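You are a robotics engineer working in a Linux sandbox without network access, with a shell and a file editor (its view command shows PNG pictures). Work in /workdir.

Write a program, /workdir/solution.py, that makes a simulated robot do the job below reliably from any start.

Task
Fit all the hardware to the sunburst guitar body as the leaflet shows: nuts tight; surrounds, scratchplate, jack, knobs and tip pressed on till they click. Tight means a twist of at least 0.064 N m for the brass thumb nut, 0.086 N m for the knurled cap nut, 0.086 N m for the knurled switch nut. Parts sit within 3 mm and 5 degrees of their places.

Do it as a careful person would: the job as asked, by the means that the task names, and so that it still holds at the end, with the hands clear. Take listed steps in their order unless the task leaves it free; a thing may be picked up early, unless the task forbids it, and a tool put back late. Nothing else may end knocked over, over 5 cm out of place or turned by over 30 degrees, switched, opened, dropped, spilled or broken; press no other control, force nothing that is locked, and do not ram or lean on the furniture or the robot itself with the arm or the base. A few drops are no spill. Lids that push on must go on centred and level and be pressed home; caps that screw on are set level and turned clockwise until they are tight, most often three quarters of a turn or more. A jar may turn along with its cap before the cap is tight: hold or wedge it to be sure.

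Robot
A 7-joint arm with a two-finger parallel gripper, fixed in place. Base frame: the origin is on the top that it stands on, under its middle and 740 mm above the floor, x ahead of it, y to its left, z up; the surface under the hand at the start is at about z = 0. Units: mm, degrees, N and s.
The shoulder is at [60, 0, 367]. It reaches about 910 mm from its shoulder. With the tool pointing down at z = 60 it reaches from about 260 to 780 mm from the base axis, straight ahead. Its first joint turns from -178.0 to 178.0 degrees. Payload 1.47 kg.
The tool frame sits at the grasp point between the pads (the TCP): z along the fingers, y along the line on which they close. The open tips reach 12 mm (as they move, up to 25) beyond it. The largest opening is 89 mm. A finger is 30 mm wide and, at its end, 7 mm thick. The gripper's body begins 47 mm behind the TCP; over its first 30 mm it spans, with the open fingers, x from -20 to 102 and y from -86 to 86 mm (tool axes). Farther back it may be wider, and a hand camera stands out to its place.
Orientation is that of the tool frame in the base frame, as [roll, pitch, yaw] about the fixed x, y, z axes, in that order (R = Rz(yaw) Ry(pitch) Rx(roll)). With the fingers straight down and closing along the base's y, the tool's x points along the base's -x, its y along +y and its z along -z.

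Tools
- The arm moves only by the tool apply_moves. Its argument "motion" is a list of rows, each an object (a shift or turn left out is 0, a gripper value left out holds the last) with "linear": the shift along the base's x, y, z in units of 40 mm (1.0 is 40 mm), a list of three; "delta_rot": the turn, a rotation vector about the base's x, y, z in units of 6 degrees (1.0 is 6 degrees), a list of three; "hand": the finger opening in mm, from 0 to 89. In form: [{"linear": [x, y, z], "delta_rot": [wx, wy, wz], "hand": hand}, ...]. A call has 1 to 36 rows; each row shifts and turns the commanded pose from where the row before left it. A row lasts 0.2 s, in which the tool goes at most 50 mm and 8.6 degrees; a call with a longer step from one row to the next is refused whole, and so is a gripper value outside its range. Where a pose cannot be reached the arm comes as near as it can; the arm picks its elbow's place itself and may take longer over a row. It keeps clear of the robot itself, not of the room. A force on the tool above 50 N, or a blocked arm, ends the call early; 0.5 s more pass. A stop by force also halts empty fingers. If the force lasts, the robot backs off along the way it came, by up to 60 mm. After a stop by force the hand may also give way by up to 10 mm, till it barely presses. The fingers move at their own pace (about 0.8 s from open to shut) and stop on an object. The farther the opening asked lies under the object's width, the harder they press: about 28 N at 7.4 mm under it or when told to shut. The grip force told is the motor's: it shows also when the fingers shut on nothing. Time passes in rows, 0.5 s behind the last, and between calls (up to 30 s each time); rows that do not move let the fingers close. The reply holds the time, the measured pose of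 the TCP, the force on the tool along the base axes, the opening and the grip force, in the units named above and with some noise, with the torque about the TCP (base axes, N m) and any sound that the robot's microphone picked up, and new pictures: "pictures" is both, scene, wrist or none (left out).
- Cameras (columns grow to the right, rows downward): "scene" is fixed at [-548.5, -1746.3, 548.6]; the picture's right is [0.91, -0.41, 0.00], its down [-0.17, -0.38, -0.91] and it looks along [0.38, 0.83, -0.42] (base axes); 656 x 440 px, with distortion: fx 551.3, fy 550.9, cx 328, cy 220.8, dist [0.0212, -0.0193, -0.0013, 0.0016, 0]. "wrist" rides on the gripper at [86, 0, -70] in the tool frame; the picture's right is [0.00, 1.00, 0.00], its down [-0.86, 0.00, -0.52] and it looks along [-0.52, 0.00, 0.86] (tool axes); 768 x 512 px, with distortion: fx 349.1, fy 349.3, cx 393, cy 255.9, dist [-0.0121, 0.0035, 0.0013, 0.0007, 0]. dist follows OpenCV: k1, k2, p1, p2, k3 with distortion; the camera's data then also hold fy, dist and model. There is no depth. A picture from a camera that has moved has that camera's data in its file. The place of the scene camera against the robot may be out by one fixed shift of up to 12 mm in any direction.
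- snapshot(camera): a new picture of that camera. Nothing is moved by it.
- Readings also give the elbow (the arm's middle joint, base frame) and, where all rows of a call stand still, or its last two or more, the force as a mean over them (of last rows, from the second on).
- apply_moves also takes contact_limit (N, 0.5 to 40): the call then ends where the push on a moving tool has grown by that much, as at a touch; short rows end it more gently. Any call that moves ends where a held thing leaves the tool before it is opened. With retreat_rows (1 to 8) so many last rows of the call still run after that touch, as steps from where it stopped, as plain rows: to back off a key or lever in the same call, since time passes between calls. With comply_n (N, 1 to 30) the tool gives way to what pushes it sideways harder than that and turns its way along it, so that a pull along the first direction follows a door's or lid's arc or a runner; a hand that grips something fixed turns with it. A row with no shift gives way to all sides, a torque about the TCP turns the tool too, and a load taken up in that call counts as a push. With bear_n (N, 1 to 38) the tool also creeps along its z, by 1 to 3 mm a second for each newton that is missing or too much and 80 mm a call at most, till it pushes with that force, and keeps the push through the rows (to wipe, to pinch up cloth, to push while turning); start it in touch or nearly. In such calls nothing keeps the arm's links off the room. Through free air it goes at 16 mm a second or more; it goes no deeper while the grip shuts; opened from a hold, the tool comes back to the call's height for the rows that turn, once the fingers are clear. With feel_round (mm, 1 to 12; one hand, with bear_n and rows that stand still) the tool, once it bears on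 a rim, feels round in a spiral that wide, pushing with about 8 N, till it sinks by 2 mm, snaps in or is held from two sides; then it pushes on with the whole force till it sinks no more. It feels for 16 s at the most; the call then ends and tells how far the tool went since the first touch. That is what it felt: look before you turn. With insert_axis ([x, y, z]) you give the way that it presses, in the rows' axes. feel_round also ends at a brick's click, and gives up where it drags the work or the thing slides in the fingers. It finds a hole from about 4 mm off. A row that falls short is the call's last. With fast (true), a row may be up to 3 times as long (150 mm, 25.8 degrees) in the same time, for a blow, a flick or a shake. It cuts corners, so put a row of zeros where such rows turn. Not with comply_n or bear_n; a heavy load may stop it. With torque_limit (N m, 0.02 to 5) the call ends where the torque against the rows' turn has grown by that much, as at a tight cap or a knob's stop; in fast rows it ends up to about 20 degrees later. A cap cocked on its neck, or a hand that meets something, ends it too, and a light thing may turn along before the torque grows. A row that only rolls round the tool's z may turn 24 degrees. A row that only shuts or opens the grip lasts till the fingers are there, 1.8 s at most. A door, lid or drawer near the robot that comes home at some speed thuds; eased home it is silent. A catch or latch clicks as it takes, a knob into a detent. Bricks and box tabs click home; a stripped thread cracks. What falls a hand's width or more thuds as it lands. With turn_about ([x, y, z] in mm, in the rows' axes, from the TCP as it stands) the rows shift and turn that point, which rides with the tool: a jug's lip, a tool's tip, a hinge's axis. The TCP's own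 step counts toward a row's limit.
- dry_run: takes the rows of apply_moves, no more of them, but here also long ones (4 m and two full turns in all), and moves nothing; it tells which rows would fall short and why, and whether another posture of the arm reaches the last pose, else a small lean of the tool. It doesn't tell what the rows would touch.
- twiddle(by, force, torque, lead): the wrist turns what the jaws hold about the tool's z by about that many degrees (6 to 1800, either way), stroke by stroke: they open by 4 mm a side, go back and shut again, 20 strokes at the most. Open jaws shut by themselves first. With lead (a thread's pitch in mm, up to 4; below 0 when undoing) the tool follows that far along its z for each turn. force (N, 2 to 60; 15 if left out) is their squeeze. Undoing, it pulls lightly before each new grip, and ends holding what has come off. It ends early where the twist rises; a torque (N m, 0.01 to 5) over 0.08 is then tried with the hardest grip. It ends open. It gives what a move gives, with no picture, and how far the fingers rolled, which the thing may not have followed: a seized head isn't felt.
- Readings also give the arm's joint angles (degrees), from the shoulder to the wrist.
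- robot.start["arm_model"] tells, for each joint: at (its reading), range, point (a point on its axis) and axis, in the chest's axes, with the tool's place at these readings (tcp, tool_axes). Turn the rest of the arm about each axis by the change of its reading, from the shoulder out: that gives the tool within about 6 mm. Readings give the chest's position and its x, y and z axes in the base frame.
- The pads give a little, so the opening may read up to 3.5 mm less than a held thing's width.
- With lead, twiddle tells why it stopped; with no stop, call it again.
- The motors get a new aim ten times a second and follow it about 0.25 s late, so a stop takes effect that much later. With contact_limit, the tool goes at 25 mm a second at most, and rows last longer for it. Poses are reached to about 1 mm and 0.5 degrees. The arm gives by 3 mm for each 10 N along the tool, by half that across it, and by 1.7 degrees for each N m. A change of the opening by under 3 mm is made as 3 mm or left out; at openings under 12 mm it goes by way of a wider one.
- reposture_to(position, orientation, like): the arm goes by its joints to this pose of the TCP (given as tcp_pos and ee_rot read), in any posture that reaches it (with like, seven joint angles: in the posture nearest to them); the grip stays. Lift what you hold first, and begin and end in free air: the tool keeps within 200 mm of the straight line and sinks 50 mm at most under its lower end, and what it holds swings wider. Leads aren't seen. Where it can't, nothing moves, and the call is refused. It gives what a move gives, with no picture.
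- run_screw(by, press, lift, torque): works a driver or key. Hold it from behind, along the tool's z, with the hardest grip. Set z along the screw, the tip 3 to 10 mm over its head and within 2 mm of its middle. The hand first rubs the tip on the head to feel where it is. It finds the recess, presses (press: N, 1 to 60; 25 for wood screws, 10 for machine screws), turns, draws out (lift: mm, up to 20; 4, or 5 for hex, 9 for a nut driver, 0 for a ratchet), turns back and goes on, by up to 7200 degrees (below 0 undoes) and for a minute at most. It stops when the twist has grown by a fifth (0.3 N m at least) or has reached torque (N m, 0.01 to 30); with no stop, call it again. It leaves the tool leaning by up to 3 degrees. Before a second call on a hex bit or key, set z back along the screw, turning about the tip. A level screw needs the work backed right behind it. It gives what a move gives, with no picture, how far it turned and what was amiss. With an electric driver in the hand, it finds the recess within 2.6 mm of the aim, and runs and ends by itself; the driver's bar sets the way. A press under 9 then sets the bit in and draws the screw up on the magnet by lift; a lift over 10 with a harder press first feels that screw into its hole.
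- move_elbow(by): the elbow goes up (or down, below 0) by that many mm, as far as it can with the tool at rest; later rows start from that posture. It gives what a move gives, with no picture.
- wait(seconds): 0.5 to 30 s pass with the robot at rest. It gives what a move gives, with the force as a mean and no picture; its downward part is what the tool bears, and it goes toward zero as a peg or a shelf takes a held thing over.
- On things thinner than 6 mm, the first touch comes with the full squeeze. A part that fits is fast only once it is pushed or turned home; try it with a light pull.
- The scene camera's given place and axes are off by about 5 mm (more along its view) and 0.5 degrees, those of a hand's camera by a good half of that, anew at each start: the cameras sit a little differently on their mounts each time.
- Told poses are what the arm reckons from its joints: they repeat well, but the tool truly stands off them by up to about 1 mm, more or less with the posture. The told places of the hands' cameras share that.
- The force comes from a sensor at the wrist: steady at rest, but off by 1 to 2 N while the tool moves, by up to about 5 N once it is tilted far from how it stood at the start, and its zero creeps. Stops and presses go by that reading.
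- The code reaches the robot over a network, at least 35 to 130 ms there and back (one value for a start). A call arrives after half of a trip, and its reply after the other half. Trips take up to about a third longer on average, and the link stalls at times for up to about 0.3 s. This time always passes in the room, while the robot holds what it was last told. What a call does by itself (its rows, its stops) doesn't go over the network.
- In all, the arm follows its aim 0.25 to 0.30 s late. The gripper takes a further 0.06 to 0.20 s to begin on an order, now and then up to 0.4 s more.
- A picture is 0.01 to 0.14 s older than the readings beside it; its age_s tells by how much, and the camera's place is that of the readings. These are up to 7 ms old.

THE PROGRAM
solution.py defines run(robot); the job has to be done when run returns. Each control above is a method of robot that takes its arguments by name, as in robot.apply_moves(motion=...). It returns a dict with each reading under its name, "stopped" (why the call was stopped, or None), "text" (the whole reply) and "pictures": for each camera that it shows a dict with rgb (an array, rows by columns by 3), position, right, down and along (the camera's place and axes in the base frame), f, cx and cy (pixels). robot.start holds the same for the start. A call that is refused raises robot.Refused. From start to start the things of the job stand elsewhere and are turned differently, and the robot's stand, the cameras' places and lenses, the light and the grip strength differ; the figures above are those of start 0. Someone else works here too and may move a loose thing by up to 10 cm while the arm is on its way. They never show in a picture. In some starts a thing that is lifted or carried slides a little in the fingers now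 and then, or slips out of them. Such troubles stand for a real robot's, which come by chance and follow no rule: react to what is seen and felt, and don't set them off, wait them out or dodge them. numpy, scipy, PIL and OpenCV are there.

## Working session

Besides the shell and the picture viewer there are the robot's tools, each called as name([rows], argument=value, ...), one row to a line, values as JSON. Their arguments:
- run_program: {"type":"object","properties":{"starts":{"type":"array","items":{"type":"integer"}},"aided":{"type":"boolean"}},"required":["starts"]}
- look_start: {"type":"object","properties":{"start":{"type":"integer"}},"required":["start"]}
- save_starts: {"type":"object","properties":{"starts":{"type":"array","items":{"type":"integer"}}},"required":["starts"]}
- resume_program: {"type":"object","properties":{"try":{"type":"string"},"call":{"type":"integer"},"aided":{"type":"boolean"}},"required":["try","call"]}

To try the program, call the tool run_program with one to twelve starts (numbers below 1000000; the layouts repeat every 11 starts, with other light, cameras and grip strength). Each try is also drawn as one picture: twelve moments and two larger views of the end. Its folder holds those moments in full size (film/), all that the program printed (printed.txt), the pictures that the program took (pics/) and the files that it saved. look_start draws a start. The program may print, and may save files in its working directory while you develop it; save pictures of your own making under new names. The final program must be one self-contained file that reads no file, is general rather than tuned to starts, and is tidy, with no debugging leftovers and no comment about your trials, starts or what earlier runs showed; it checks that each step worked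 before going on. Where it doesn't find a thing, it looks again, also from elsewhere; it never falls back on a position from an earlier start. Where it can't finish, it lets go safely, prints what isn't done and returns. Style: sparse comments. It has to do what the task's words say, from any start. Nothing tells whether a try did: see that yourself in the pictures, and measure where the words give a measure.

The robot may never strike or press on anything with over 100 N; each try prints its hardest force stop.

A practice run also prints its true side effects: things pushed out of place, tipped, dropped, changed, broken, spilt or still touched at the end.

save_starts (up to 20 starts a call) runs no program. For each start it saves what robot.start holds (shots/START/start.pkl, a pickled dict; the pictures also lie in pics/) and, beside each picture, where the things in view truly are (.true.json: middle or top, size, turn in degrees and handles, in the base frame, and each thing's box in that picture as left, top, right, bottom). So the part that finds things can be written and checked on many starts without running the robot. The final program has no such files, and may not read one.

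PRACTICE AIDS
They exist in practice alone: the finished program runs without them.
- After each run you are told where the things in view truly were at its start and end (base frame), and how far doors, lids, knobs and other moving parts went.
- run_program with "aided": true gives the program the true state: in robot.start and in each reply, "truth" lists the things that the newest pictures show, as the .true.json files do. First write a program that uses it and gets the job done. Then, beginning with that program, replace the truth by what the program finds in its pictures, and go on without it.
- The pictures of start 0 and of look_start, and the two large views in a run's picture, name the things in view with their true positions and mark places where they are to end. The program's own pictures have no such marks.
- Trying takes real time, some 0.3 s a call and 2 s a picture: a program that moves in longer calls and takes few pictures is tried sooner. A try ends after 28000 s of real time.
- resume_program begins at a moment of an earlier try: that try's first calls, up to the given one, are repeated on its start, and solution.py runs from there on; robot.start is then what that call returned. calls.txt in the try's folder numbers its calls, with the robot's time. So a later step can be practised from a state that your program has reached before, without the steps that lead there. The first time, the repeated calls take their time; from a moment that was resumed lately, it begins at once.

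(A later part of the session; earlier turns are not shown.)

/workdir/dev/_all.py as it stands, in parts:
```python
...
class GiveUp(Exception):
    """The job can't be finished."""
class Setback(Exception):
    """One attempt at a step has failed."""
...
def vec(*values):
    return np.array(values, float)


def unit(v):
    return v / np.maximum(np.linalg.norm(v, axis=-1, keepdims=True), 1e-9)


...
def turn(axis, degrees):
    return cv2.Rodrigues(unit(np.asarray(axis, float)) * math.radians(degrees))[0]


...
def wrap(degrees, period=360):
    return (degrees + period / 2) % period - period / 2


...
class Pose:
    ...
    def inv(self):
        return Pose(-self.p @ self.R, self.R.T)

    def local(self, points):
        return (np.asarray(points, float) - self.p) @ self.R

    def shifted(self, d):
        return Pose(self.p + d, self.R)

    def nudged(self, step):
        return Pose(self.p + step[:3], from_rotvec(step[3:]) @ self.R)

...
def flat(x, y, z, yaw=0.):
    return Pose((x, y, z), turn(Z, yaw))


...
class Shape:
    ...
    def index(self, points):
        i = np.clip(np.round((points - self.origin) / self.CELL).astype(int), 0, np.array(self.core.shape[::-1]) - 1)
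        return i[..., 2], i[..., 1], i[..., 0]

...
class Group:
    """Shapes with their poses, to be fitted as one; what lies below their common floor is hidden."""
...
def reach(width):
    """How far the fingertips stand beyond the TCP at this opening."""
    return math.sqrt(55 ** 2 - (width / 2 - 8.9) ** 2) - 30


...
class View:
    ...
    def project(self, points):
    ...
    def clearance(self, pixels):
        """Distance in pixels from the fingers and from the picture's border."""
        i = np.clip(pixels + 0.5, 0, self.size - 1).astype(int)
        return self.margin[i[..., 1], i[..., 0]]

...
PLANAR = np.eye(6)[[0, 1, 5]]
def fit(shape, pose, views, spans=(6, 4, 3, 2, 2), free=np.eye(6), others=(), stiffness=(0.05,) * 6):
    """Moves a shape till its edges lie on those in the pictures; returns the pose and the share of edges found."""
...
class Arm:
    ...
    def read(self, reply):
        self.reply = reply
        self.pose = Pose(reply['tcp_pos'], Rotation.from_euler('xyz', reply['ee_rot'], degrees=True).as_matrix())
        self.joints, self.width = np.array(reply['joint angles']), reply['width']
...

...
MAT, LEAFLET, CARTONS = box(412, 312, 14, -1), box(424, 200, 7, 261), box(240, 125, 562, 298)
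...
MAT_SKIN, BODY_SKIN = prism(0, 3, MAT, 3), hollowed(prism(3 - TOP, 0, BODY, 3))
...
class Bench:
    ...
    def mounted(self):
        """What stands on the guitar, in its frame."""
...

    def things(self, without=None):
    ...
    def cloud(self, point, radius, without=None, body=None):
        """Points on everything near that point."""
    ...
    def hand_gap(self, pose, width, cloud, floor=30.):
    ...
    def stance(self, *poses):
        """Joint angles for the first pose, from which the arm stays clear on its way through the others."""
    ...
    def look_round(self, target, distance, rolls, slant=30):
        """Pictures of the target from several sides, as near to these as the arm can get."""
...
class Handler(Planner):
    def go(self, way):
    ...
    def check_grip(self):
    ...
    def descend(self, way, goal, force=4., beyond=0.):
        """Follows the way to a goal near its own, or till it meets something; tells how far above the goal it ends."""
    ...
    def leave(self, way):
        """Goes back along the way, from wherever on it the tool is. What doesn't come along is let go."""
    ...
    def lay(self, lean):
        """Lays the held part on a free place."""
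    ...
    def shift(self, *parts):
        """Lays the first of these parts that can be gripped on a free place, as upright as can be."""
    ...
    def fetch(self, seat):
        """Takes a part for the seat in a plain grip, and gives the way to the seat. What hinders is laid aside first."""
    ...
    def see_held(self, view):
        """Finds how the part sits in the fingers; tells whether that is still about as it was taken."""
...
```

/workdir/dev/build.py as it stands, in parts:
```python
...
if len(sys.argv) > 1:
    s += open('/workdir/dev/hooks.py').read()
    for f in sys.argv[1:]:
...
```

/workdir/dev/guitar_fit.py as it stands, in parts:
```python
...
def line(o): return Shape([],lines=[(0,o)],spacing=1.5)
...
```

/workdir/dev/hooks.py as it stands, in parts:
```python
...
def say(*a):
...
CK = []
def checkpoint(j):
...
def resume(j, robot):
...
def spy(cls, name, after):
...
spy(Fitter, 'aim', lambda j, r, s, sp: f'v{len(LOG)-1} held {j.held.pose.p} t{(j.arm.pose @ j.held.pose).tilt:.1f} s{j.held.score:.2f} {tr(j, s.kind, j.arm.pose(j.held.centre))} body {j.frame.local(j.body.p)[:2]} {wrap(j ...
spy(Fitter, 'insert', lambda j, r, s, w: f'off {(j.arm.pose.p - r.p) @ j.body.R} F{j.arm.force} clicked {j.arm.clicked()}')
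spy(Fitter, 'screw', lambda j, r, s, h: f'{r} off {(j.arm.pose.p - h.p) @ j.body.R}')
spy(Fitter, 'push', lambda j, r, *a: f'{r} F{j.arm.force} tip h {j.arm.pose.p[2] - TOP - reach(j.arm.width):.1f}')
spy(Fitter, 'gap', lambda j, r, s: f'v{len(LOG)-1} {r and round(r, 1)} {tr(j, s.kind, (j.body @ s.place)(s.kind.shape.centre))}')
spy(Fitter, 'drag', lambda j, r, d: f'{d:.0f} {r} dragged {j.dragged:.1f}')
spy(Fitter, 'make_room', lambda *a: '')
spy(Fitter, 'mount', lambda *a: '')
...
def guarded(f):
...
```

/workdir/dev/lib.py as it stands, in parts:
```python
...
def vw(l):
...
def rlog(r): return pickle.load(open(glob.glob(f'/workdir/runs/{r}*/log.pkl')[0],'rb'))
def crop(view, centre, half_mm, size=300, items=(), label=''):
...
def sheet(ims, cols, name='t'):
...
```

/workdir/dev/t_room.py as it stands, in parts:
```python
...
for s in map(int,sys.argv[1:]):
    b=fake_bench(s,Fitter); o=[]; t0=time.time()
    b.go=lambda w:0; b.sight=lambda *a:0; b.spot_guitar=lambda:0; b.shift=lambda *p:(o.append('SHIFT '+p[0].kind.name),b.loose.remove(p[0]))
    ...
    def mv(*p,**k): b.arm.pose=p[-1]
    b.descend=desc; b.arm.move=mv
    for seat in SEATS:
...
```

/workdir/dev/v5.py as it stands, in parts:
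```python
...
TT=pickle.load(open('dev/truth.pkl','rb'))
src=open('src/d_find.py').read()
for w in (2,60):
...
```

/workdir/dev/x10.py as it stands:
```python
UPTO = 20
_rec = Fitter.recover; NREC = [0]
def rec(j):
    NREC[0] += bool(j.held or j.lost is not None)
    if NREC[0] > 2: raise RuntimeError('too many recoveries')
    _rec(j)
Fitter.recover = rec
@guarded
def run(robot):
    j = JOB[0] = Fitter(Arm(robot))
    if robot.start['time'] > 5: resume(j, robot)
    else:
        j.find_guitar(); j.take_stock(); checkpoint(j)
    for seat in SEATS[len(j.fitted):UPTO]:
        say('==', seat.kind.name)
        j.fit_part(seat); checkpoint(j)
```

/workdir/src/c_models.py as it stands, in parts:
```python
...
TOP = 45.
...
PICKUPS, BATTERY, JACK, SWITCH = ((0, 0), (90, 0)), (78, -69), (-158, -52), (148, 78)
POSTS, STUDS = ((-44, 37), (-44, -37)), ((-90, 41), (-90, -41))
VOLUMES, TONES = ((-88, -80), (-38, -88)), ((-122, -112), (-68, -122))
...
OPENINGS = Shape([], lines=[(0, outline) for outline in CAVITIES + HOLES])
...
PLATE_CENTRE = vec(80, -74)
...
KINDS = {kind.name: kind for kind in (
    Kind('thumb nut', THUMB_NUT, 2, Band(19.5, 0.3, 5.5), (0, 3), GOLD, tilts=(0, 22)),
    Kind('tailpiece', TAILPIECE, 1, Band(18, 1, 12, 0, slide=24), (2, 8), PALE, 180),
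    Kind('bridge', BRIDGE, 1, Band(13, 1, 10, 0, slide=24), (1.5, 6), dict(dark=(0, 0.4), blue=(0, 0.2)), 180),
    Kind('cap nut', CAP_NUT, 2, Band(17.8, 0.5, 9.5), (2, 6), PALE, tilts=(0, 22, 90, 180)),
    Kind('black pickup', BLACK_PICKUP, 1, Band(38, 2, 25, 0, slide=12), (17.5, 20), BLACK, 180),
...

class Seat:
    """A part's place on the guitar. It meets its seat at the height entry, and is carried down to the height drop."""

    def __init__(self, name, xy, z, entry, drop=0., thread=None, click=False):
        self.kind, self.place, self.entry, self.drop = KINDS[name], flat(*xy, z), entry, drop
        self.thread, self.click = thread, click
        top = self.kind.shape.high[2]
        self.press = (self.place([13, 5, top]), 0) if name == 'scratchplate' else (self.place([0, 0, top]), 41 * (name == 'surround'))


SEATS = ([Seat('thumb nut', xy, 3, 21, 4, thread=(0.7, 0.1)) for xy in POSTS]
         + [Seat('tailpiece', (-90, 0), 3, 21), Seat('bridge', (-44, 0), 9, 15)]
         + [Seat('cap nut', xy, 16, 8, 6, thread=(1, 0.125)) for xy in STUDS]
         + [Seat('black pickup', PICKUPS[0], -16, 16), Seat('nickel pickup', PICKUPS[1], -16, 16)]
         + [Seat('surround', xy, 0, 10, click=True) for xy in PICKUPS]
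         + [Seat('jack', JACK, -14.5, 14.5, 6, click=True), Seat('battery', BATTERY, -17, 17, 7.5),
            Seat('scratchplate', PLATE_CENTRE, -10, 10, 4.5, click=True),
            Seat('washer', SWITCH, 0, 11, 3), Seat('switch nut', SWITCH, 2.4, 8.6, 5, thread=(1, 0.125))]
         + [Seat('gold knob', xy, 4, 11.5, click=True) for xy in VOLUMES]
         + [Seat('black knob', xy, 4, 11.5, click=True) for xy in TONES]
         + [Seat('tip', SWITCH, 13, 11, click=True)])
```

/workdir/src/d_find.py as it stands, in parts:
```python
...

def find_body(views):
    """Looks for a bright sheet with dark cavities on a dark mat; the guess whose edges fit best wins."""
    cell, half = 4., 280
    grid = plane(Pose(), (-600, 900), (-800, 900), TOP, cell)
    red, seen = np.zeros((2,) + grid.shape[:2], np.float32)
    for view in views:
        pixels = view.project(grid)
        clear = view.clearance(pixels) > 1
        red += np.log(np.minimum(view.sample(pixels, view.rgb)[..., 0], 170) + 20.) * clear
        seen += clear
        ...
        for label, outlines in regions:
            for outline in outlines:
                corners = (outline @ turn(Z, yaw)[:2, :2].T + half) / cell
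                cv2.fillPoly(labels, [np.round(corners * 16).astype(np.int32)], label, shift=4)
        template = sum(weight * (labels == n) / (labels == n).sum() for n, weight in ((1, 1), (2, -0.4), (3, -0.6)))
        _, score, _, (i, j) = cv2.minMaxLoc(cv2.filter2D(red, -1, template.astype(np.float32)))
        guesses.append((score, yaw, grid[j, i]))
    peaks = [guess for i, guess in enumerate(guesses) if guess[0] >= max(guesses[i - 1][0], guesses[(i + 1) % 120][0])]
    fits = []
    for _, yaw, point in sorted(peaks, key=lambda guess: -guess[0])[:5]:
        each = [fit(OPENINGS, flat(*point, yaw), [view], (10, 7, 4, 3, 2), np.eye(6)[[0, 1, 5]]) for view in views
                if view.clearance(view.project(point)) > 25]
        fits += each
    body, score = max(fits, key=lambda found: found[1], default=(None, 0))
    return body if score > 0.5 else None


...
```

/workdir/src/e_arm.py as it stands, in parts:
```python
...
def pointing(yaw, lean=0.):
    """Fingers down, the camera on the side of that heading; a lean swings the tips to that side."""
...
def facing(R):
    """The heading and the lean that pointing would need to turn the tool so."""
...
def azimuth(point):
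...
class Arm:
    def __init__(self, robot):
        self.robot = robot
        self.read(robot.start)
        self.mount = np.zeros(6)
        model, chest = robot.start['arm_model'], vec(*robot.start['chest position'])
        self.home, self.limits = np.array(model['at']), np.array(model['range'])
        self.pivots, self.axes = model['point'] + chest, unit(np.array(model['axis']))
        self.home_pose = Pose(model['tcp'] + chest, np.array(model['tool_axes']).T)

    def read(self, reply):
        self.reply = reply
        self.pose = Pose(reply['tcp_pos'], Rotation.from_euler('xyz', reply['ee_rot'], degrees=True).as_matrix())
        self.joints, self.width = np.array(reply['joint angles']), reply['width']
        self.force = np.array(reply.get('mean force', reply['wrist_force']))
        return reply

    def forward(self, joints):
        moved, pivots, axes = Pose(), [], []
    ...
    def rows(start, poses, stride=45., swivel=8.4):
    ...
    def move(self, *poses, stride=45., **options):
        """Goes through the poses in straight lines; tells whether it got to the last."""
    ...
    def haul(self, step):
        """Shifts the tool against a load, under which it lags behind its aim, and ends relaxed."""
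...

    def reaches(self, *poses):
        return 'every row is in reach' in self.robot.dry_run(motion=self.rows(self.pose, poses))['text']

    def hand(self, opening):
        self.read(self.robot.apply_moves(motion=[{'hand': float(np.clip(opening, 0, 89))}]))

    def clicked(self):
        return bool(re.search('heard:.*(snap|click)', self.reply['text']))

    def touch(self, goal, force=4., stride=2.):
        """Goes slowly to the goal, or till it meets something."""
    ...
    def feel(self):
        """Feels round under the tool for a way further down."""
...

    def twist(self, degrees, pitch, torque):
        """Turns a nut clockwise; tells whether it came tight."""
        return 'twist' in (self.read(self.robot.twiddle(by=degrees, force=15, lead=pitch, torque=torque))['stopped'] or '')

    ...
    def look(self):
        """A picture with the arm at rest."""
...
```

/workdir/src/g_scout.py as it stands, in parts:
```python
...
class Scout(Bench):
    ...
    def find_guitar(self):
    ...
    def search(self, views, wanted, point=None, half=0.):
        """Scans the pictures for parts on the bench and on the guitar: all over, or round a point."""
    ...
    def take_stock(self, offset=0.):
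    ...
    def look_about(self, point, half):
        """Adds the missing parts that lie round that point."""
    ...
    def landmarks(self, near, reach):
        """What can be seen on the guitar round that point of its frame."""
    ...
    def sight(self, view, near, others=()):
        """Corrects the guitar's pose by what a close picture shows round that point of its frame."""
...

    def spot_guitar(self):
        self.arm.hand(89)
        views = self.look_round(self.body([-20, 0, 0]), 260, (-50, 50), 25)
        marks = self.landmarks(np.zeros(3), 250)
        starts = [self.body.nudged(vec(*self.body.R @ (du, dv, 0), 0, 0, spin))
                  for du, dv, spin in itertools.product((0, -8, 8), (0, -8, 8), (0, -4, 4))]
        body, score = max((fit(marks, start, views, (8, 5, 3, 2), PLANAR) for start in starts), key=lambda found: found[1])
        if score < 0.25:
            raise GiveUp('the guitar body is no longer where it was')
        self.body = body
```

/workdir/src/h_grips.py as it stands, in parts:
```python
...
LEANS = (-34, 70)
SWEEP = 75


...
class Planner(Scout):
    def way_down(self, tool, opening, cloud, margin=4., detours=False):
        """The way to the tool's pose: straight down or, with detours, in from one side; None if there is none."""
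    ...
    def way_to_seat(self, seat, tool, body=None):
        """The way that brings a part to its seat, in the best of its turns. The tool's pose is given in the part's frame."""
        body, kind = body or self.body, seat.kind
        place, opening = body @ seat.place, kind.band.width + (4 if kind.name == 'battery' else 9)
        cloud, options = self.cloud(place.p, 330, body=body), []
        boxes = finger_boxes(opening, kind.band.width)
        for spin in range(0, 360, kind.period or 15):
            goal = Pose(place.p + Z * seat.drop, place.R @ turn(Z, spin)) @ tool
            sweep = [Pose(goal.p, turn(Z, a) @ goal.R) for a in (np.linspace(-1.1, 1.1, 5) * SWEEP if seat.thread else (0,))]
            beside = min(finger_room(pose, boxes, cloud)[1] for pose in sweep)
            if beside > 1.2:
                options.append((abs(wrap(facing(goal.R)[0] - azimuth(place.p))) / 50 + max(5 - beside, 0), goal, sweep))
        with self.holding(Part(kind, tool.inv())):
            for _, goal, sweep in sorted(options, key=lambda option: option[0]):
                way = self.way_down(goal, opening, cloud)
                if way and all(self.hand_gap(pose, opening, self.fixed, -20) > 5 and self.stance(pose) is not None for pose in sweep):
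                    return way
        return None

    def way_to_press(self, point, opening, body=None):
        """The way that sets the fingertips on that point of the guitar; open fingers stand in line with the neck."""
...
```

resume_program(try="027_start0", call=908, aided=true)

```text
start 0: the program ran to its end; ended at 2469 s after 40 calls; force stops 1, the hardest at 95 N; side effects: none; picture: runs/028_start0/film.png
truly, at the start (base frame, mm): guitar bridge middle [36.0, -245.0, 7.0], turned 120.0 degrees; guitar tailpiece middle [370.0, -140.0, 7.0], turned -91.0 degrees; nickel humbucker middle [291.0, 432.0, 13.0], turned 80.0 degrees; blue block battery middle [528.0, -243.0, 9.0], turned 82.0 degrees; black switch washer middle [313.0, -304.0, 18.0], turned -90.0 degrees; brass thumb nut middle [283.0, -239.0, 13.0], turned -81.0 degrees; knurled cap nut middle [261.0, -200.0, 23.0], turned -90.0 degrees; brass thumb nut middle [210.0, -280.0, 13.0], turned -93.0 degrees; knurled cap nut middle [246.0, -272.0, 16.0], turned -85.0 degrees; cream pickup surround middle [470.0, 500.0, 4.0], turned 28.0 degrees; cream scratchplate middle [451.0, -272.0, 7.0], turned 104.0 degrees; knurled switch nut middle [330.0, -199.0, 17.0], turned -86.0 degrees; amber switch tip middle [524.0, -305.0, 6.0], turned -138.0 degrees; gold volume knob middle [459.0, -293.0, 21.0], turned 173.0 degrees; gold volume knob middle [265.0, -151.0, 8.0], turned 129.0 degrees; black tone knob middle [552.0, -139.0, 8.0], turned -115.0 degrees
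truly, at the end (base frame, mm): guitar bridge middle [330.0, 161.0, 61.0], turned -90.0 degrees; guitar tailpiece middle [330.0, 206.0, 55.0], turned -90.0 degrees; nickel humbucker middle [331.0, 28.0, 42.0], turned 91.0 degrees; black humbucker middle [331.0, 118.0, 42.0], turned -90.0 degrees; blue block battery middle [263.0, 38.0, 40.0], turned -89.0 degrees; black switch washer middle [410.0, -31.0, 46.0], turned -30.0 degrees; cream pickup surround middle [330.0, 117.0, 49.0], turned -90.0 degrees; cream pickup surround middle [331.0, 27.0, 49.0], turned -89.0 degrees; cream scratchplate middle [257.0, 35.0, 45.0], turned -90.0 degrees; knurled switch nut middle [410.0, -31.0, 51.0], turned 20.0 degrees; amber switch tip middle [410.0, -31.0, 68.0], turned -107.0 degrees; gold volume knob middle [250.0, 204.0, 56.0], turned -41.0 degrees; gold volume knob middle [242.0, 154.0, 56.0], turned -106.0 degrees; sunburst guitar body middle [330.0, 108.0, 36.0], turned -90.0 degrees; guitar body leaflet middle [596.0, 110.0, 133.0], turned -90.0 degrees; grey stock carton middle [595.0, -361.0, 17.0], turned -92.0 degrees
```

```bash
cd /workdir; cat runs/028_start0/out.txt | cut -c1-200; grep -v ' repos \|pictures' runs/028_start0/raw.txt | sed 's/stops so far: [0-9]*//; s/np.float64//; s/, the hardest at 95 N//' | cut -c1-270 | sed -n '6,32p'; cat > /tmp/a.py <<'E'
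exec(open('dev/lib.py').read())
L=rlog('028')
V=lambda i:vw(L[i])
print([t for l in L for t in l['truth'] if 'sunburst' in t['name']][:1])
ims=[crop(V(i),V(i).body((148,78,18)),24,330) for i in (2,3,5,6,7,8)]
sheet(ims,3)
E
python3 /tmp/a.py
```

```text
  spot_guitar [ 0.7 -4.5 45. ] 0.4
view 2 [(array([149. ,  77.6,  26. ]), 3, [62.0, 80.0])]
view 3 [(array([149. ,  77.6,  26. ]), 3, [62.0, 80.0])]
view 5 [(array([148.7,  77.9,  23. ]), 3, [59.0, 77.0])]
view 6 [(array([148.7,  77.9,  23. ]), 3, [59.0, 77.0])]
  push False F[-1.4  1.2  2.8] tip h 31.2
view 7 [(array([148.7,  77.9,  23. ]), 2, [59.0, 76.0])]
view 8 [(array([148.7,  77.9,  23. ]), 2, [59.0, 76.0])]
real time 160
12 t2406 apply 1  22.0  -> [127.2  92.6  73.2] [180.   33.9  54.9] F [-0.2  1.5 -0.7] Mz 0.07 w 21.6  
15 t2411 apply 10 [  0.1  -0.9 -46. ]  {'contact_limit': 6.0} -> [148.6  78.   57.6] [-179.8    0.    -4.9] F [-0.2  1.  -0.2] Mz 0.0 w 21.6  
16 t2412 apply 5 [-0.   0.6 -9.4]  {'contact_limit': 4.0} -> [148.7  78.4  47. ] [-179.8    0.    -4.9] F [-0.3  1.  -0.3] Mz 0.0 w 21.6  
17 t2414 apply 1  0.0  -> [148.6  78.6  47.3] [-179.8   -0.1   -4.9] F [-0.1  1.4  0.1] Mz 0.0 w 11.6  
18 t2415 apply 5   {'bear_n': 10} -> [148.6  78.6  47.2] [-179.8    0.    -4.9] F [-3.3  1.4  8.4] Mz 0.0 w 11.6  
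19 t2432 apply 3   {'bear_n': 14, 'feel_round': 2} -> [148.6  78.3  46.2] [-179.5    0.2   -5.6] F [-3.3  5.9  8.3] Mz -0.01 w 11.6 the tool went since the first touch: [0.0, -0.2, -1.3] ;  
20 t2435 apply 10   {'bear_n': 14} -> [148.7  78.2  44. ] [-179.8    0.2   -4.6] F [-6.   6.5 13.7] Mz 0.01 w 11.6 heard: snap ;  
21 t2436 apply 1  22.0  -> [148.7  78.1  44. ] [-179.8    0.1   -4.6] F [-0.6  1.2 -0.1] Mz -0.01 w 21.6  
22 t2439 apply 12 [ 0.   0.  59.2]  {'contact_limit': 8} -> [150.8  78.9  97.9] [-179.8    0.1   -4.6] F [-0.7  1.  -0.4] Mz 0.0 w 21.6  
23 t2441 apply 1  89.0  -> [150.8  79.1  97.8] [-179.8    0.1   -5. ] F [-0.4  1.1 -0.4] Mz 0.0 w 88.8  
## view 5 [(array([148.7,  77.9,  23. ]), 3, [59.0, 77.0])]
## view 6 [(array([148.7,  77.9,  23. ]), 3, [59.0, 77.0])]
29 t2449 apply 1  0.0  -> [126.9  93.   73.2] [179.8  33.8  55. ] F [-0.5  1.4 -0.5] Mz 0.08 w 0.0  
31 t2453 apply 10 [ -0.5   0.1 -46.1]  {'contact_limit': 6} -> [147.7  76.7  66.5] [179.9   0.    0.5] F [-0.6  0.9 -0.2] Mz -0.01 w 0.0  
32 t2455 apply 7 [  1.3  -0.2 -12.2]  {'contact_limit': 4} -> [148.1  77.7  55.6] [179.9  -0.1   0.5] F [-0.5  0.8  0.4] Mz 0.0 w 0.0  ; stopped in row 7: CONTACT 
33 t2458 apply 17 [  0.   0. -20.]  {'contact_limit': (37.6)} -> [148.1  77.8  55.5] [179.9   0.    0.5] F [-1.4  1.2  2.8] Mz -0.01 w 0.0  ; stopped in row 13: CONTACT 
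##   push False F[-1.4  1.2  2.8] tip h 31.2
34 t2461 apply 12 [ 0.   0.  56.8]  {'contact_limit': 8} -> [148.3  78.2 111.2] [179.9  -0.1   0.5] F [-0.6  1.3 -0.2] Mz 0.0 w 0.0  
35 t2463 apply 1  89.0  -> [148.3  78.5 111.1] [-180.     0.2    0.1] F [-0.8  1.3 -0.1] Mz -0.01 w 88.8  
## view 7 [(array([148.7,  77.9,  23. ]), 2, [59.0, 76.0])]
## view 8 [(array([148.7,  77.9,  23. ]), 2, [59.0, 76.0])]
## real time 160
[{'name': 'sunburst guitar body', 'centre': [330.0, 108.0, 36.0], 'size': [404.0, 295.0, 66.0], 'yaw': -90.0, 'tilt': 0, 'foot_top_z': [3.0, 69.0]}]
```

View /workdir/pics/t.jpg

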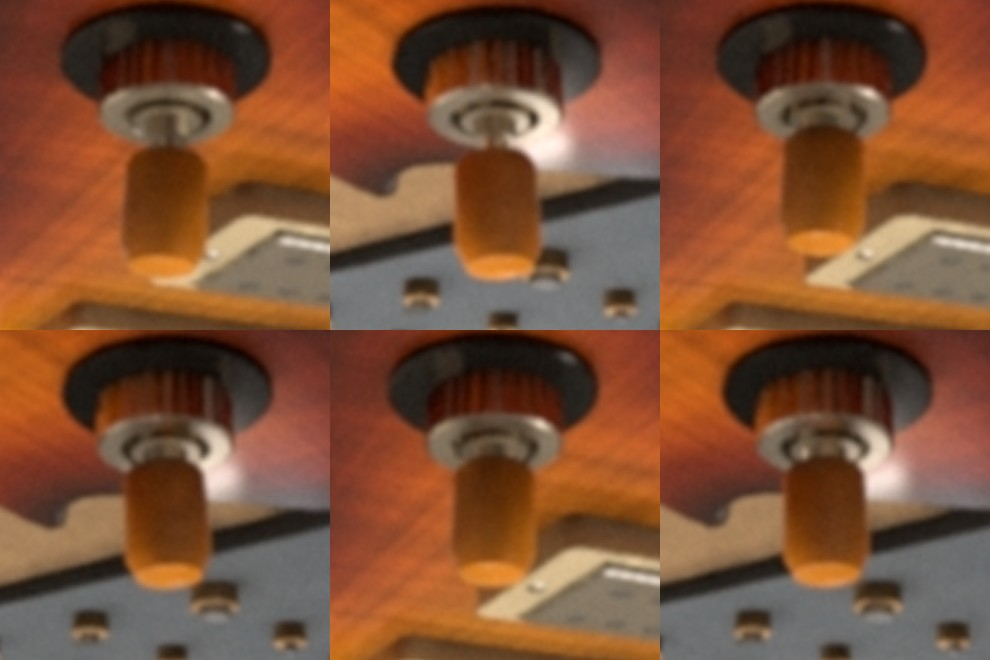

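```bash
cd /workdir
python3 - <<'E'
p='src/c_models.py'; s=open(p).read()
s=s[:s.index('class Seat:')]+'''class Seat:
    """A part's place on the guitar. It meets its seat at the height entry, and is carried down to the height drop.

    It is then screwed on by a thread (pitch, torque), or pressed home at one of some spots with the fingers so far open.
    """

    def __init__(self, name, xy, z, entry, drop=0., thread=None, spots=(), opening=0, clicks=True):
        self.kind, self.place, self.entry, self.drop = KINDS[name], flat(*xy, z), entry, drop
        self.thread, self.opening, self.clicks = thread, opening, clicks and bool(spots)
        self.spots = [self.place([*spot, self.kind.shape.high[2]]) for spot in spots]
        self.sweep = 75 if thread else 30 if spots and not self.kind.period else 0


MIDDLE = [(0, 0)]
SEATS = ([Seat('thumb nut', xy, 3, 21, 4, thread=(0.7, 0.1)) for xy in POSTS]
         + [Seat('tailpiece', (-90, 0), 3, 21), Seat('bridge', (-44, 0), 9, 15)]
         + [Seat('cap nut', xy, 16, 8, 6, thread=(1, 0.125)) for xy in STUDS]
         + [Seat('black pickup', PICKUPS[0], -16, 16), Seat('nickel pickup', PICKUPS[1], -16, 16)]
         + [Seat('surround', xy, 0, 10, spots=((0, 0), (0, 22), (0, -22)), opening=42) for xy in PICKUPS]
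         + [Seat('jack', JACK, -13.3, 13.3, 4, spots=MIDDLE),
            Seat('battery', BATTERY, -14, 14, 4.5, spots=((0, 0), (8, 0), (-8, 0)), clicks=False),
            Seat('scratchplate', PLATE_CENTRE, -6.5, 6.5, 1, spots=((13, 5), (-22, 9), (38, 5))),
            Seat('washer', SWITCH, 0, 11, 3), Seat('switch nut', SWITCH, 2.4, 8.6, 5, thread=(1, 0.125))]
         + [Seat('gold knob', xy, 3.3, 12, spots=MIDDLE) for xy in VOLUMES]
         + [Seat('black knob', xy, 3.3, 12, spots=MIDDLE) for xy in TONES]
         + [Seat('tip', SWITCH, 14, 10, spots=MIDDLE)])
'''
open(p,'w').write(s)

p='src/h_grips.py'; s=open(p).read()
s=s.replace("SWEEP = 75\n","")
s=s.replace("for a in (np.linspace(-1.1, 1.1, 5) * SWEEP if seat.thread else (0,))]","for a in np.unique(np.linspace(-1.1, 1.1, 5) * seat.sweep)]")
open(p,'w').write(s)

p='src/e_arm.py'; s=open(p).read()
s=s.replace("""        self.robot = robot
        self.read(robot.start)""","""        self.robot, self.clicks, self.blocks = robot, 0, 0
        self.read(robot.start)""")
s=s.replace("""        self.force = np.array(reply.get('mean force', reply['wrist_force']))
""","""        self.force = np.array(reply.get('mean force', reply['wrist_force']))
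        self.clicks += bool(re.search('heard:.*(snap|click)', reply.get('text', '')))
        self.blocks += 'blocked' in (reply.get('stopped') or '')
""")
s=s.replace("""    def reaches(self, *poses):
        return 'every row is in reach' in self.robot.dry_run(motion=self.rows(self.pose, poses))['text']

""","")
s=s.replace("""    def clicked(self):
        return bool(re.search('heard:.*(snap|click)', self.reply['text']))

""","")
s=s.replace("""    def twist(self""","""    def grind(self, force, *angles):
        \"\"\"Turns the tool to each of these angles in turn while it bears down with that force.\"\"\"
        self.move(*[Pose(self.pose.p, turn(Z, a) @ self.pose.R) for a in angles], bear_n=force)

    def twist(self""")
open(p,'w').write(s)

p='src/d_find.py'; s=open(p).read()
s=s.replace('''def find_body(views):
    """Looks for a bright sheet with dark cavities on a dark mat; the guess whose edges fit best wins."""''','''def body_guesses(views):
    """Likely poses of a bright sheet with dark cavities on a dark mat."""''')
s=s[:s.index("    fits = []\n")]+'''    return [flat(*point, yaw) for _, yaw, point in sorted(peaks, key=lambda guess: -guess[0])[:5]]


def find_body(views):
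    fits = [fit(OPENINGS, guess, [view], (10, 7, 4, 3, 2), PLANAR) for guess in (body_guesses(views) if views else ())
            for view in views if view.clearance(view.project(guess.p)) > 25]
'''+s[s.index("    body, score = max(fits"):]
open(p,'w').write(s)

p='src/g_scout.py'; s=open(p).read()
s=s[:s.index("    def spot_guitar")]+'''    def spot_guitar(self):
        """Finds the guitar's pose anew: near where it was or, failing that, from farther off."""
        self.arm.hand(89)
        marks = self.landmarks(np.zeros(3), 250)
        for distance in (260, 450, 260, 520, 300):
            views = self.look_round(self.body([-20, 0, 0]), distance, (-50, 50), 25)
            guesses = [self.body] + (body_guesses(views) if distance > 400 and views else [])
            starts = [guess.nudged(vec(*guess.R @ (du, dv, 0), 0, 0, spin))
                      for guess in guesses for du, dv, spin in itertools.product((0, -8, 8), (0, -8, 8), (0, -4, 4))]
            body, score = max((fit(marks, start, views, (8, 5, 3, 2), PLANAR) for start in starts), key=lambda found: found[1])
            if score > 0.25 or distance > 400:
                self.body = body
                if distance < 400:
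                    return
        raise GiveUp('the guitar body is not to be seen')
'''
open(p,'w').write(s)
E
cat > src/j_job.py <<'E'


# ---------------------------------------------------------------- fitting a part

class Fitter(Handler):
    def aim(self, seat, spin):
        """Looks at the seat and the held part; gives the tool's pose with the part on its seat."""
        view = self.arm.look()
        self.check_grip()
        if not self.see_held(view):
            raise Setback(f'the {seat.kind.name} has turned in the fingers')
        self.sight(view, seat.place.p, [(self.held.shape, self.arm.pose @ self.held.pose)])
        return self.body @ seat.place @ spin @ self.held.pose.inv()

    def insert(self, seat, way):
        """Lowers the held part till its seat has taken it; gives the tool's pose with the part right home."""
        arm, blocks = self.arm, self.arm.blocks
        self.go(way)
        spin = ((self.body @ seat.place).inv() @ way.goal @ self.held.pose).yaw
        spin = flat(0, 0, 0, round(spin / (seat.kind.period or 1)) * (seat.kind.period or 1))
        for attempt in range(3):
            arm.touch(self.aim(seat, spin).shifted(Z * (seat.entry + 16)), 8, 5)
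            home = self.aim(seat, spin)
            if arm.touch(home.shifted(Z * (seat.entry + 5)), 6, 4):
                arm.touch(home.shifted(Z * (seat.drop or -1.5)))
            self.check_grip()
            loose = not (seat.thread or seat.spots or attempt == 2)
            if arm.blocks == blocks and seat.entry + 4 > arm.pose.p[2] - home.p[2] > max(seat.drop + 2.5, 0 if loose else seat.entry - 6):
                arm.feel()
                self.check_grip()
            height = arm.pose.p[2] - home.p[2]
            if height < (seat.drop + 3 if loose else max(seat.entry - 4.5, 0.6 * seat.entry)):
                return home
            if seat.thread and arm.blocks == blocks and height < seat.entry + 4 and self.start_thread():
                return home
            self.leave(way)
            if arm.blocks > blocks:
                break
        raise Setback(f'the {seat.kind.name} does not go onto its seat')

    def start_thread(self):
        """Turns the held nut a little under a light push; tells whether it then stands a light pull."""
        self.arm.grind(4, -45)
        return not self.arm.touch(self.arm.pose.shifted(Z * 5), 3)

    def screw(self, seat, home):
        """Turns the nut in strokes about the yaw of the tool's home pose, till two in a row find it tight."""
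        arm, (pitch, torque), width, tight = self.arm, seat.thread, seat.kind.band.width, 0
        low, yaw = vec(*home.p[:2], TOP + seat.place.p[2] + seat.kind.tips[0] + reach(width)), facing(home.R)[0]
        for _ in range(round((seat.drop / pitch + 5) * 180 / seat.sweep)):
            tight = (tight + 1) * arm.twist(max(wrap(facing(arm.pose.R)[0] - yaw) + seat.sweep, 20), pitch, torque)
            if tight == 2 or arm.width < width + 2:
                break
            miss = low - arm.pose.p
            arm.move(Pose(arm.pose.p + miss * (np.abs(miss) > (1.5, 1.5, 0.8)), pointing(yaw + seat.sweep)))
        return tight == 2

    def press(self, seat, spot, insist):
        """Presses on the part with the fingertips, harder by stages. The full force waits till it has little way to go."""
        arm, clicks = self.arm, self.arm.clicks
        way = self.way_to_press(self.body(spot), seat.opening)
        if way:
            arm.hand(seat.opening)
            self.go(way)
            if self.descend(way, way.goal.shifted(Z * seat.drop), beyond=seat.drop + 3) > -2.3:
                for force in (16, 27, 38):
                    if arm.clicks == clicks and (force < 30 or insist or arm.pose.p[2] < way.goal.p[2] + 3):
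                        arm.touch(arm.pose.shifted(-Z * (6 + force / 2.5)), force - np.clip(arm.force[2], 0, 10), 0.8)
            self.leave(way)

    def regrip(self, seat, way, home, height):
        """Brings the fingers back round a part that sits that high on its seat."""
        self.arm.hand(way.opening)
        self.go(way)
        self.descend(way, home.shifted(Z * max(height, seat.drop * (not seat.thread))))

    def gap(self, seat):
        """How far above its place the part is seen to sit; None if it isn't seen there."""
        place, views = self.body @ seat.place, [self.arm.look()]
        self.sight(views[0], seat.place.p, [(seat.kind.shape, place)])
        shape, others = Group([(seat.kind.shape, seat.place)]), [(shape, self.body @ pose) for shape, pose in self.mounted()]
        while True:
            found = [fit(shape, self.body.shifted(Z * z), views, (4, 3, 2), np.eye(6)[[2]], others) for z in np.arange(-2, seat.entry + 2, 2.)]
            pose, score = max(found, key=lambda fitted: fitted[1])
            if views[1:] or (score > 0.25 and pose.p[2] < TOP + 2):
                return pose.p[2] - TOP if score > 0.2 else None
            self.arm.hand(89)
            views += self.look_round(place.p, 165, (-60, 0, 60), 40) or views

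    def mount(self, seat):
        arm, height = self.arm, 0.
        way, clicks = self.fetch(seat), arm.clicks
        home = self.insert(seat, way)
        self.held, self.lost = None, self.body(seat.place.p)
        for attempt in range(4):
            if attempt and seat.sweep:
                self.regrip(seat, way, home, height)
            tight = seat.thread and self.screw(seat, home)
            if seat.sweep and seat.spots and arm.clicks == clicks and (attempt or arm.pose.p[2] > home.p[2] + seat.drop + 2):
                arm.hand(0)
                arm.grind(13, seat.sweep, -seat.sweep, seat.sweep, 0)
            if seat.sweep or not attempt:
                arm.hand(way.opening)
                self.leave(way)
            if seat.spots and (arm.clicks == clicks or height > 2.5):
                self.press(seat, seat.spots[attempt % len(seat.spots)], attempt > 1)
            fast, height = tight or arm.clicks > clicks, self.gap(seat)
            if height is None and not fast:
                break
            if (height is None or height < 2.5) and (fast or not (seat.thread or seat.clicks)):
                self.lost = None
                return self.fitted.append(seat)
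            if not (seat.thread or seat.spots):
                break
        raise Setback(f'the {seat.kind.name} is not home and fast')


# ---------------------------------------------------------------- the job

class Job(Fitter):
    def __init__(self, arm):
        super().__init__(arm)
        self.dragged, self.barred = 0., []

    def reachable(self, seat, body):
        """Whether the part could be fitted with the guitar lying so. What is pressed has to be over the mat."""
        kind, band = seat.kind, seat.kind.band
        middle = band.line[0] * [1, 1, 0] + Z * (kind.tips[1] + reach(band.width))
        tools = (Pose(middle + turn(Z, side) @ X * slide, pointing(side))
                 for side in band.sides[:2 if kind.period == 360 else 1] for slide in {0, band.slide, -band.slide})
        for point in map(body, seat.spots[:1]):
            if self.frame.local(point)[0] < MAT[:, 0].min() + 10 or not self.way_to_press(point, seat.opening, body):
                return False
        return any(self.way_to_seat(seat, tool, body) for tool in tools)

    def make_room(self, seat):
        """Slides the guitar along its length where the robot is in its own way at this seat, if possible once for the next few."""
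        @functools.cache
        def serves(seat, target):
            return (all(seat is not other or abs(target - there) > 15 for other, there in self.barred)
                    and self.reachable(seat, self.body.shifted(self.body.R @ X * (target - self.dragged))))

        if serves(seat, self.dragged):
            return
        if sum(fitted.kind.name == 'cap nut' for fitted in self.fitted) == 2:
            for count, target in itertools.product((3, 2, 1), sorted(range(-200, 71, 10), key=abs)):
                seats = SEATS[len(self.fitted):][:count]
                if (all(serves(seat, near) for seat in seats for near in (target, target - 10 * np.sign(target)))
                        and self.drag(target - self.dragged)):
                    return
        if not self.reachable(seat, self.body):
            raise Setback(f'the place of the {seat.kind.name} is out of reach')

    def drag(self, distance):
        """Slides the guitar by its tailpiece; tells whether there was a way to do so."""
        arm, step = self.arm, self.body.R @ X * distance
        skin = self.body(np.vstack([BODY_SKIN[::3]] + [pose(shape.skin[::3]) for shape, pose in self.mounted()]))
        swept = cKDTree(np.vstack([skin + step * share for share in np.linspace(0, 1, 2 + int(abs(distance) / 12))]))
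        if swept.query(np.vstack([self.fixed] + [thing.skin for thing in self.things() if not thing.kind]))[0].min() < 3:
            return False
        grasp, moved = vec(-90, 0, 5.5 + reach(18)), self.body.shifted(step)
        handle = self.body(grasp)
        for yaw in sorted(self.body.yaw + vec(90, -90), key=lambda yaw: abs(wrap(yaw - azimuth(handle)))):
            start, end = Pose(handle, pointing(yaw)), Pose(handle + step, pointing(yaw))
            way, back = self.way_down(start, 30, self.cloud(start.p, 330)), self.way_down(end, 30, self.cloud(end.p, 330, body=moved))
            if way and back and all(self.hand_gap(start.shifted(step * share / 8), 30, self.fixed, 0) > 4 for share in range(8)):
                way.joints = self.stance(*way.poses, end, back.top)
                if way.joints is not None:
                    break
        else:
            return False
        for _ in range(5):
            blocking = [part for part in self.loose if swept.query(part.skin)[0].min() < 12]
            if blocking:
                self.shift(*blocking)
        arm.hand(30)
        self.go(way)
        self.sight(arm.look(), grasp)
        before = self.body
        start = Pose(before(grasp), start.R)
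        if self.descend(way, start) < 3:
            arm.hand(0)
            if 14 < arm.width < 21:
                arm.haul(step)
            arm.hand(30)
        gone = before.R @ X * (arm.pose.p - start.p) @ X * 0 + before.R @ X * ((arm.pose.p - start.p) @ before.R)[0]
        arm.touch(Pose((*arm.pose.p[:2], max(way.top.p[2], back.top.p[2])), arm.pose.R), 15, 5)
        self.body = before.shifted(gone)
        self.spot_guitar()
        gone = before.local(self.body.p)[0]
        self.dragged += gone
        if abs(gone - distance) > 10:
            raise Setback('the guitar did not slide')
        return True

    def recover(self):
        """Frees the hand after a setback, and looks for the guitar and for what may have been lost."""
        if self.held:
            self.lay(np.clip(facing(self.held.pose.inv().R)[1], *LEANS))
        self.spot_guitar()
        if self.lost is not None:
            point, self.lost = self.lost * [1, 1, 0], None
            self.look_about(point, 130)

    def persist(self, step):
        """Tries a step till it works."""
        reason = None
        for _ in range(8):
            try:
                if reason:
                    self.recover()
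                return step()
            except (Setback, self.arm.robot.Refused) as setback:
                reason = setback
        raise GiveUp(reason)

    def fit_next(self):
        seat = SEATS[len(self.fitted)]
        self.make_room(seat)
        blocks = self.arm.blocks
        try:
            self.mount(seat)
        finally:
            if self.arm.blocks > blocks:
                self.barred.append((seat, self.dragged))

    def slide_back(self):
        if abs(self.dragged) > 15 and not self.drag(-self.dragged):
            raise GiveUp('there is no way to slide the guitar back')

    def work(self):
        self.find_guitar()
        self.take_stock()
        while len(self.fitted) < len(SEATS):
            self.persist(self.fit_next)

    def stand_clear(self):
        if self.held:
            with contextlib.suppress(GiveUp):
                self.persist(self.recover)
        if not self.held:
            self.persist(self.slide_back)
        self.arm.touch(self.arm.pose.shifted(Z * max(260 - self.arm.pose.p[2], 0)), 15, 5)


def run(robot):
    job = Job(Arm(robot))
    for stage in (job.work, job.stand_clear):
        try:
            stage()
        except GiveUp as reason:
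            print(f'Stopped: {reason}.')
    undone = [seat.kind.name for seat in SEATS[len(job.fitted):]]
    print('Not fitted: ' + ', '.join(undone) + '.' if undone else 'All the hardware is fitted.')
E
python3 - <<'E'
p='/workdir/src/j_job.py'; s=open(p).read()
s=s.replace("        gone = before.R @ X * (arm.pose.p - start.p) @ X * 0 + before.R @ X * ((arm.pose.p - start.p) @ before.R)[0]\n","        self.body = before.shifted(unit(step) * ((arm.pose.p - start.p) @ unit(step)))\n")
s=s.replace("        self.body = before.shifted(gone)\n","")
open(p,'w').write(s)
p='/workdir/dev/hooks.py'; s=open(p).read()
s=s.replace(" clicked {j.arm.clicked()}"," clicks {j.arm.clicks}")
s=s.replace("""spy(Fitter, 'push', lambda j, r, *a: f'{r} F{j.arm.force} tip h {j.arm.pose.p[2] - TOP - reach(j.arm.width):.1f}')""","""spy(Fitter, 'press', lambda j, r, s, *a: f'clicks {j.arm.clicks} stages {STAGES}')
STAGES = []
_touch = Arm.touch
def touch(a, g, f=4., st=2.):
    r = _touch(a, g, f, st)
    if TAG[0] != 'press': STAGES.clear()
    else: STAGES.append((round(float(f)), round(float(a.pose.p[2] - TOP - reach(a.width)), 1), a.clicks))
    return r
Arm.touch = touch
spy(Fitter, 'regrip', lambda j, r, s, w, h, z: f'{z:.1f}')""")
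s=s.replace("spy(Fitter, 'drag'","spy(Job, 'drag'").replace("spy(Fitter, 'make_room'","spy(Job, 'make_room'")
s+='''
_fit_next = Job.fit_next
def fit_next(j):
    say('==', SEATS[len(j.fitted)].kind.name); _fit_next(j); checkpoint(j)
Job.fit_next = fit_next
_look2 = Arm.look
MAXT = [6000]
def look2(a):
    if a.reply['time'] > MAXT[0]: raise RuntimeError('dev time limit')
    return _look2(a)
Arm.look = look2
_init = Job.__init__
def init(j, arm): _init(j, arm); JOB[0] = j
Job.__init__ = init
_work = Job.work
def work(j):
    if j.arm.robot.start['time'] > 5:
        resume(j, j.arm.robot); j.find_guitar = lambda: 0; j.take_stock = lambda *a: vars(j).pop('take_stock')
    _work(j)
Job.work = work
_stock = Scout.take_stock
def stock(j, *a):
    _stock(j, *a)
    if not CK and not j.fitted: checkpoint(j)
Scout.take_stock = stock
_print = print
'''
open(p,'w').write(s)
open('/workdir/dev/x10.py','w').write('run = guarded(run)\n')
E
sed -i 's/fake_bench(s,Fitter)/fake_bench(s,Job)/; s/b.descend=desc;/b.descend=desc; b.arm.haul=lambda s:mv(b.arm.pose.shifted(s));/' dev/t_room.py; cat dev/t_plan.py; python3 dev/build.py dev/x10.py; (OMP_NUM_THREADS=1 timeout 550 python3 dev/t_room.py 0 1 2 3 4 5 > /tmp/r1.txt 2>&1 &  OMP_NUM_THREADS=1 timeout 550 python3 dev/t_room.py 6 7 8 9 10 > /tmp/r2.txt 2>&1; wait); cat /tmp/r1.txt /tmp/r2.txt
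```

```text
exec(open('/workdir/dev/lib.py').read())
import sys
cv2.setNumThreads(1)
def fake_lay(b,part,grip):
    w=b.way_to_spot(part,grip.tool.inv(),grip.lean); P=w.goal@grip.tool.inv()
    t=P.tilt; t=0 if t<45 else 90 if t<135 else 180
    c=P(part.shape.centre); R=turn(Z,P.yaw) if part.kind.period else turn(Z,heading(P.axis))@turn(Y,t)
    part.pose=Pose(c-R@part.shape.centre,R); part.pose=part.pose.shifted(-Z*part.foot)
    return b.frame.local(part.centre)[:2].round()
for s in map(int,sys.argv[1:]):
    b=fake_bench(s); o=[]; t00=time.time()
    for seat in SEATS:
        part=[p for p in b.loose if p.kind is seat.kind][0]
        for k in range(4):
            t0=time.time(); riders=b.riders(part)
            r=None if riders else next(b.picks(part,True),None)
            if r:
                if r[0].cost>-2 or len(r[1].poses)>2: o.append(f'{seat.kind.name} c{r[0].cost:.1f} b{r[0].bite:.1f} n{len(r[1].poses)}')
                break
            for m in riders or [part]+b.neighbours(part):
                r=b.plan_shift(m)
                if r: break
            if not r: o.append(f'{seat.kind.name} NONE {b.frame.local(part.centre).round()}'); break
            tt=m.pose.tilt; l=facing((m.pose@r[0].tool).R)[1]; sk=f'sk{r[0].skew} ' if r[0].skew else ''
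            o.append(f"{'' if m is part else '['+seat.kind.name+'] '}{m.kind.name} t{tt:.0f} {sk}{l:.0f}>{r[0].lean:.0f} c{r[0].cost:.0f} b{r[0].bite:.1f} {fake_lay(b,m,r[0]).size*''} {time.time()-t0:.0f}s")
        b.loose.remove(part); b.fitted.append(seat)
    print(s,f'{time.time()-t00:.0f}s',' | '.join(o),flush=True)
0 10s battery -110 | gold knob -0
1 22s surround -70 | jack 0 | battery -170 | gold knob -50
2 4s 
3 13s surround 30 | battery -160 | gold knob -20
4 16s SHIFT surround | nickel pickup -80 | jack 0 | battery -160 | gold knob -30
5 7s battery -110 | gold knob 0
6 6s battery -110 | gold knob 0
7 7s battery -60
8 7s battery -110 | gold knob 0
9 15s SHIFT surround | SHIFT nickel pickup | nickel pickup -80 | jack 0 | battery -160 | gold knob -30
10 11s surround -30 | jack -0 | battery -110 | gold knob 0
```

```bash
cd /workdir; grep -n " 1256.2 s" runs/026_start0/calls.txt
```

```text
405:405 1256.2 s apply_moves
```

resume_program(try="026_start0", call=405, aided=true)

```text
start 0: the program ran to its end; ended at 5460 s after 1653 calls; force stops 0; side effects: none; picture: runs/029_start0/film.png
truly, at the start (base frame, mm): guitar bridge middle [36.0, -245.0, 7.0], turned 120.0 degrees; guitar tailpiece middle [370.0, -140.0, 7.0], turned -91.0 degrees; nickel humbucker middle [291.0, 432.0, 13.0], turned 80.0 degrees; blue block battery middle [528.0, -243.0, 9.0], turned 82.0 degrees; black switch washer middle [313.0, -304.0, 18.0], turned -90.0 degrees; brass thumb nut middle [283.0, -239.0, 13.0], turned -81.0 degrees; knurled cap nut middle [261.0, -200.0, 23.0], turned -90.0 degrees; brass thumb nut middle [210.0, -280.0, 13.0], turned -93.0 degrees; knurled cap nut middle [246.0, -272.0, 16.0], turned -85.0 degrees;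 cream pickup surround middle [470.0, 500.0, 4.0], turned 28.0 degrees; cream scratchplate middle [451.0, -272.0, 7.0], turned 104.0 degrees; knurled switch nut middle [330.0, -199.0, 17.0], turned -86.0 degrees; amber switch tip middle [524.0, -305.0, 6.0], turned -138.0 degrees; gold volume knob middle [459.0, -293.0, 21.0], turned 173.0 degrees; gold volume knob middle [265.0, -151.0, 8.0], turned 129.0 degrees; black tone knob middle [552.0, -139.0, 8.0], turned -115.0 degrees
truly, at the end (base frame, mm): guitar bridge middle [334.0, 160.0, 61.0], turned -89.0 degrees; guitar tailpiece middle [334.0, 205.0, 55.0], turned -89.0 degrees; nickel humbucker middle [336.0, 26.0, 42.0], turned 91.0 degrees; black humbucker middle [336.0, 117.0, 42.0], turned -89.0 degrees; cream pickup surround middle [335.0, 116.0, 49.0], turned -89.0 degrees; cream pickup surround middle [336.0, 26.0, 49.0], turned -89.0 degrees; cream scratchplate middle [263.0, 34.0, 45.0], turned -89.0 degrees; gold volume knob middle [254.0, 203.0, 56.0], turned -70.0 degrees; gold volume knob middle [247.0, 153.0, 56.0], turned -109.0 degrees; black tone knob middle [222.0, 236.0, 56.0], turned -88.0 degrees; black tone knob middle [107.0, -293.0, 8.0], turned 168.0 degrees; purple plug middle [176.0, -426.0, 10.0], turned 63.0 degrees; purple lead middle [257.0, -389.0, 6.0]; black plug middle [176.0, -473.0, 10.0], turned 57.0 degrees; black lead middle [257.0, -440.0, 6.0]; white plug middle [177.0, -519.0, 10.0], turned 50.0 degrees
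Stopped: the black knob does not lie right.
Not fitted: black knob, tip.
```

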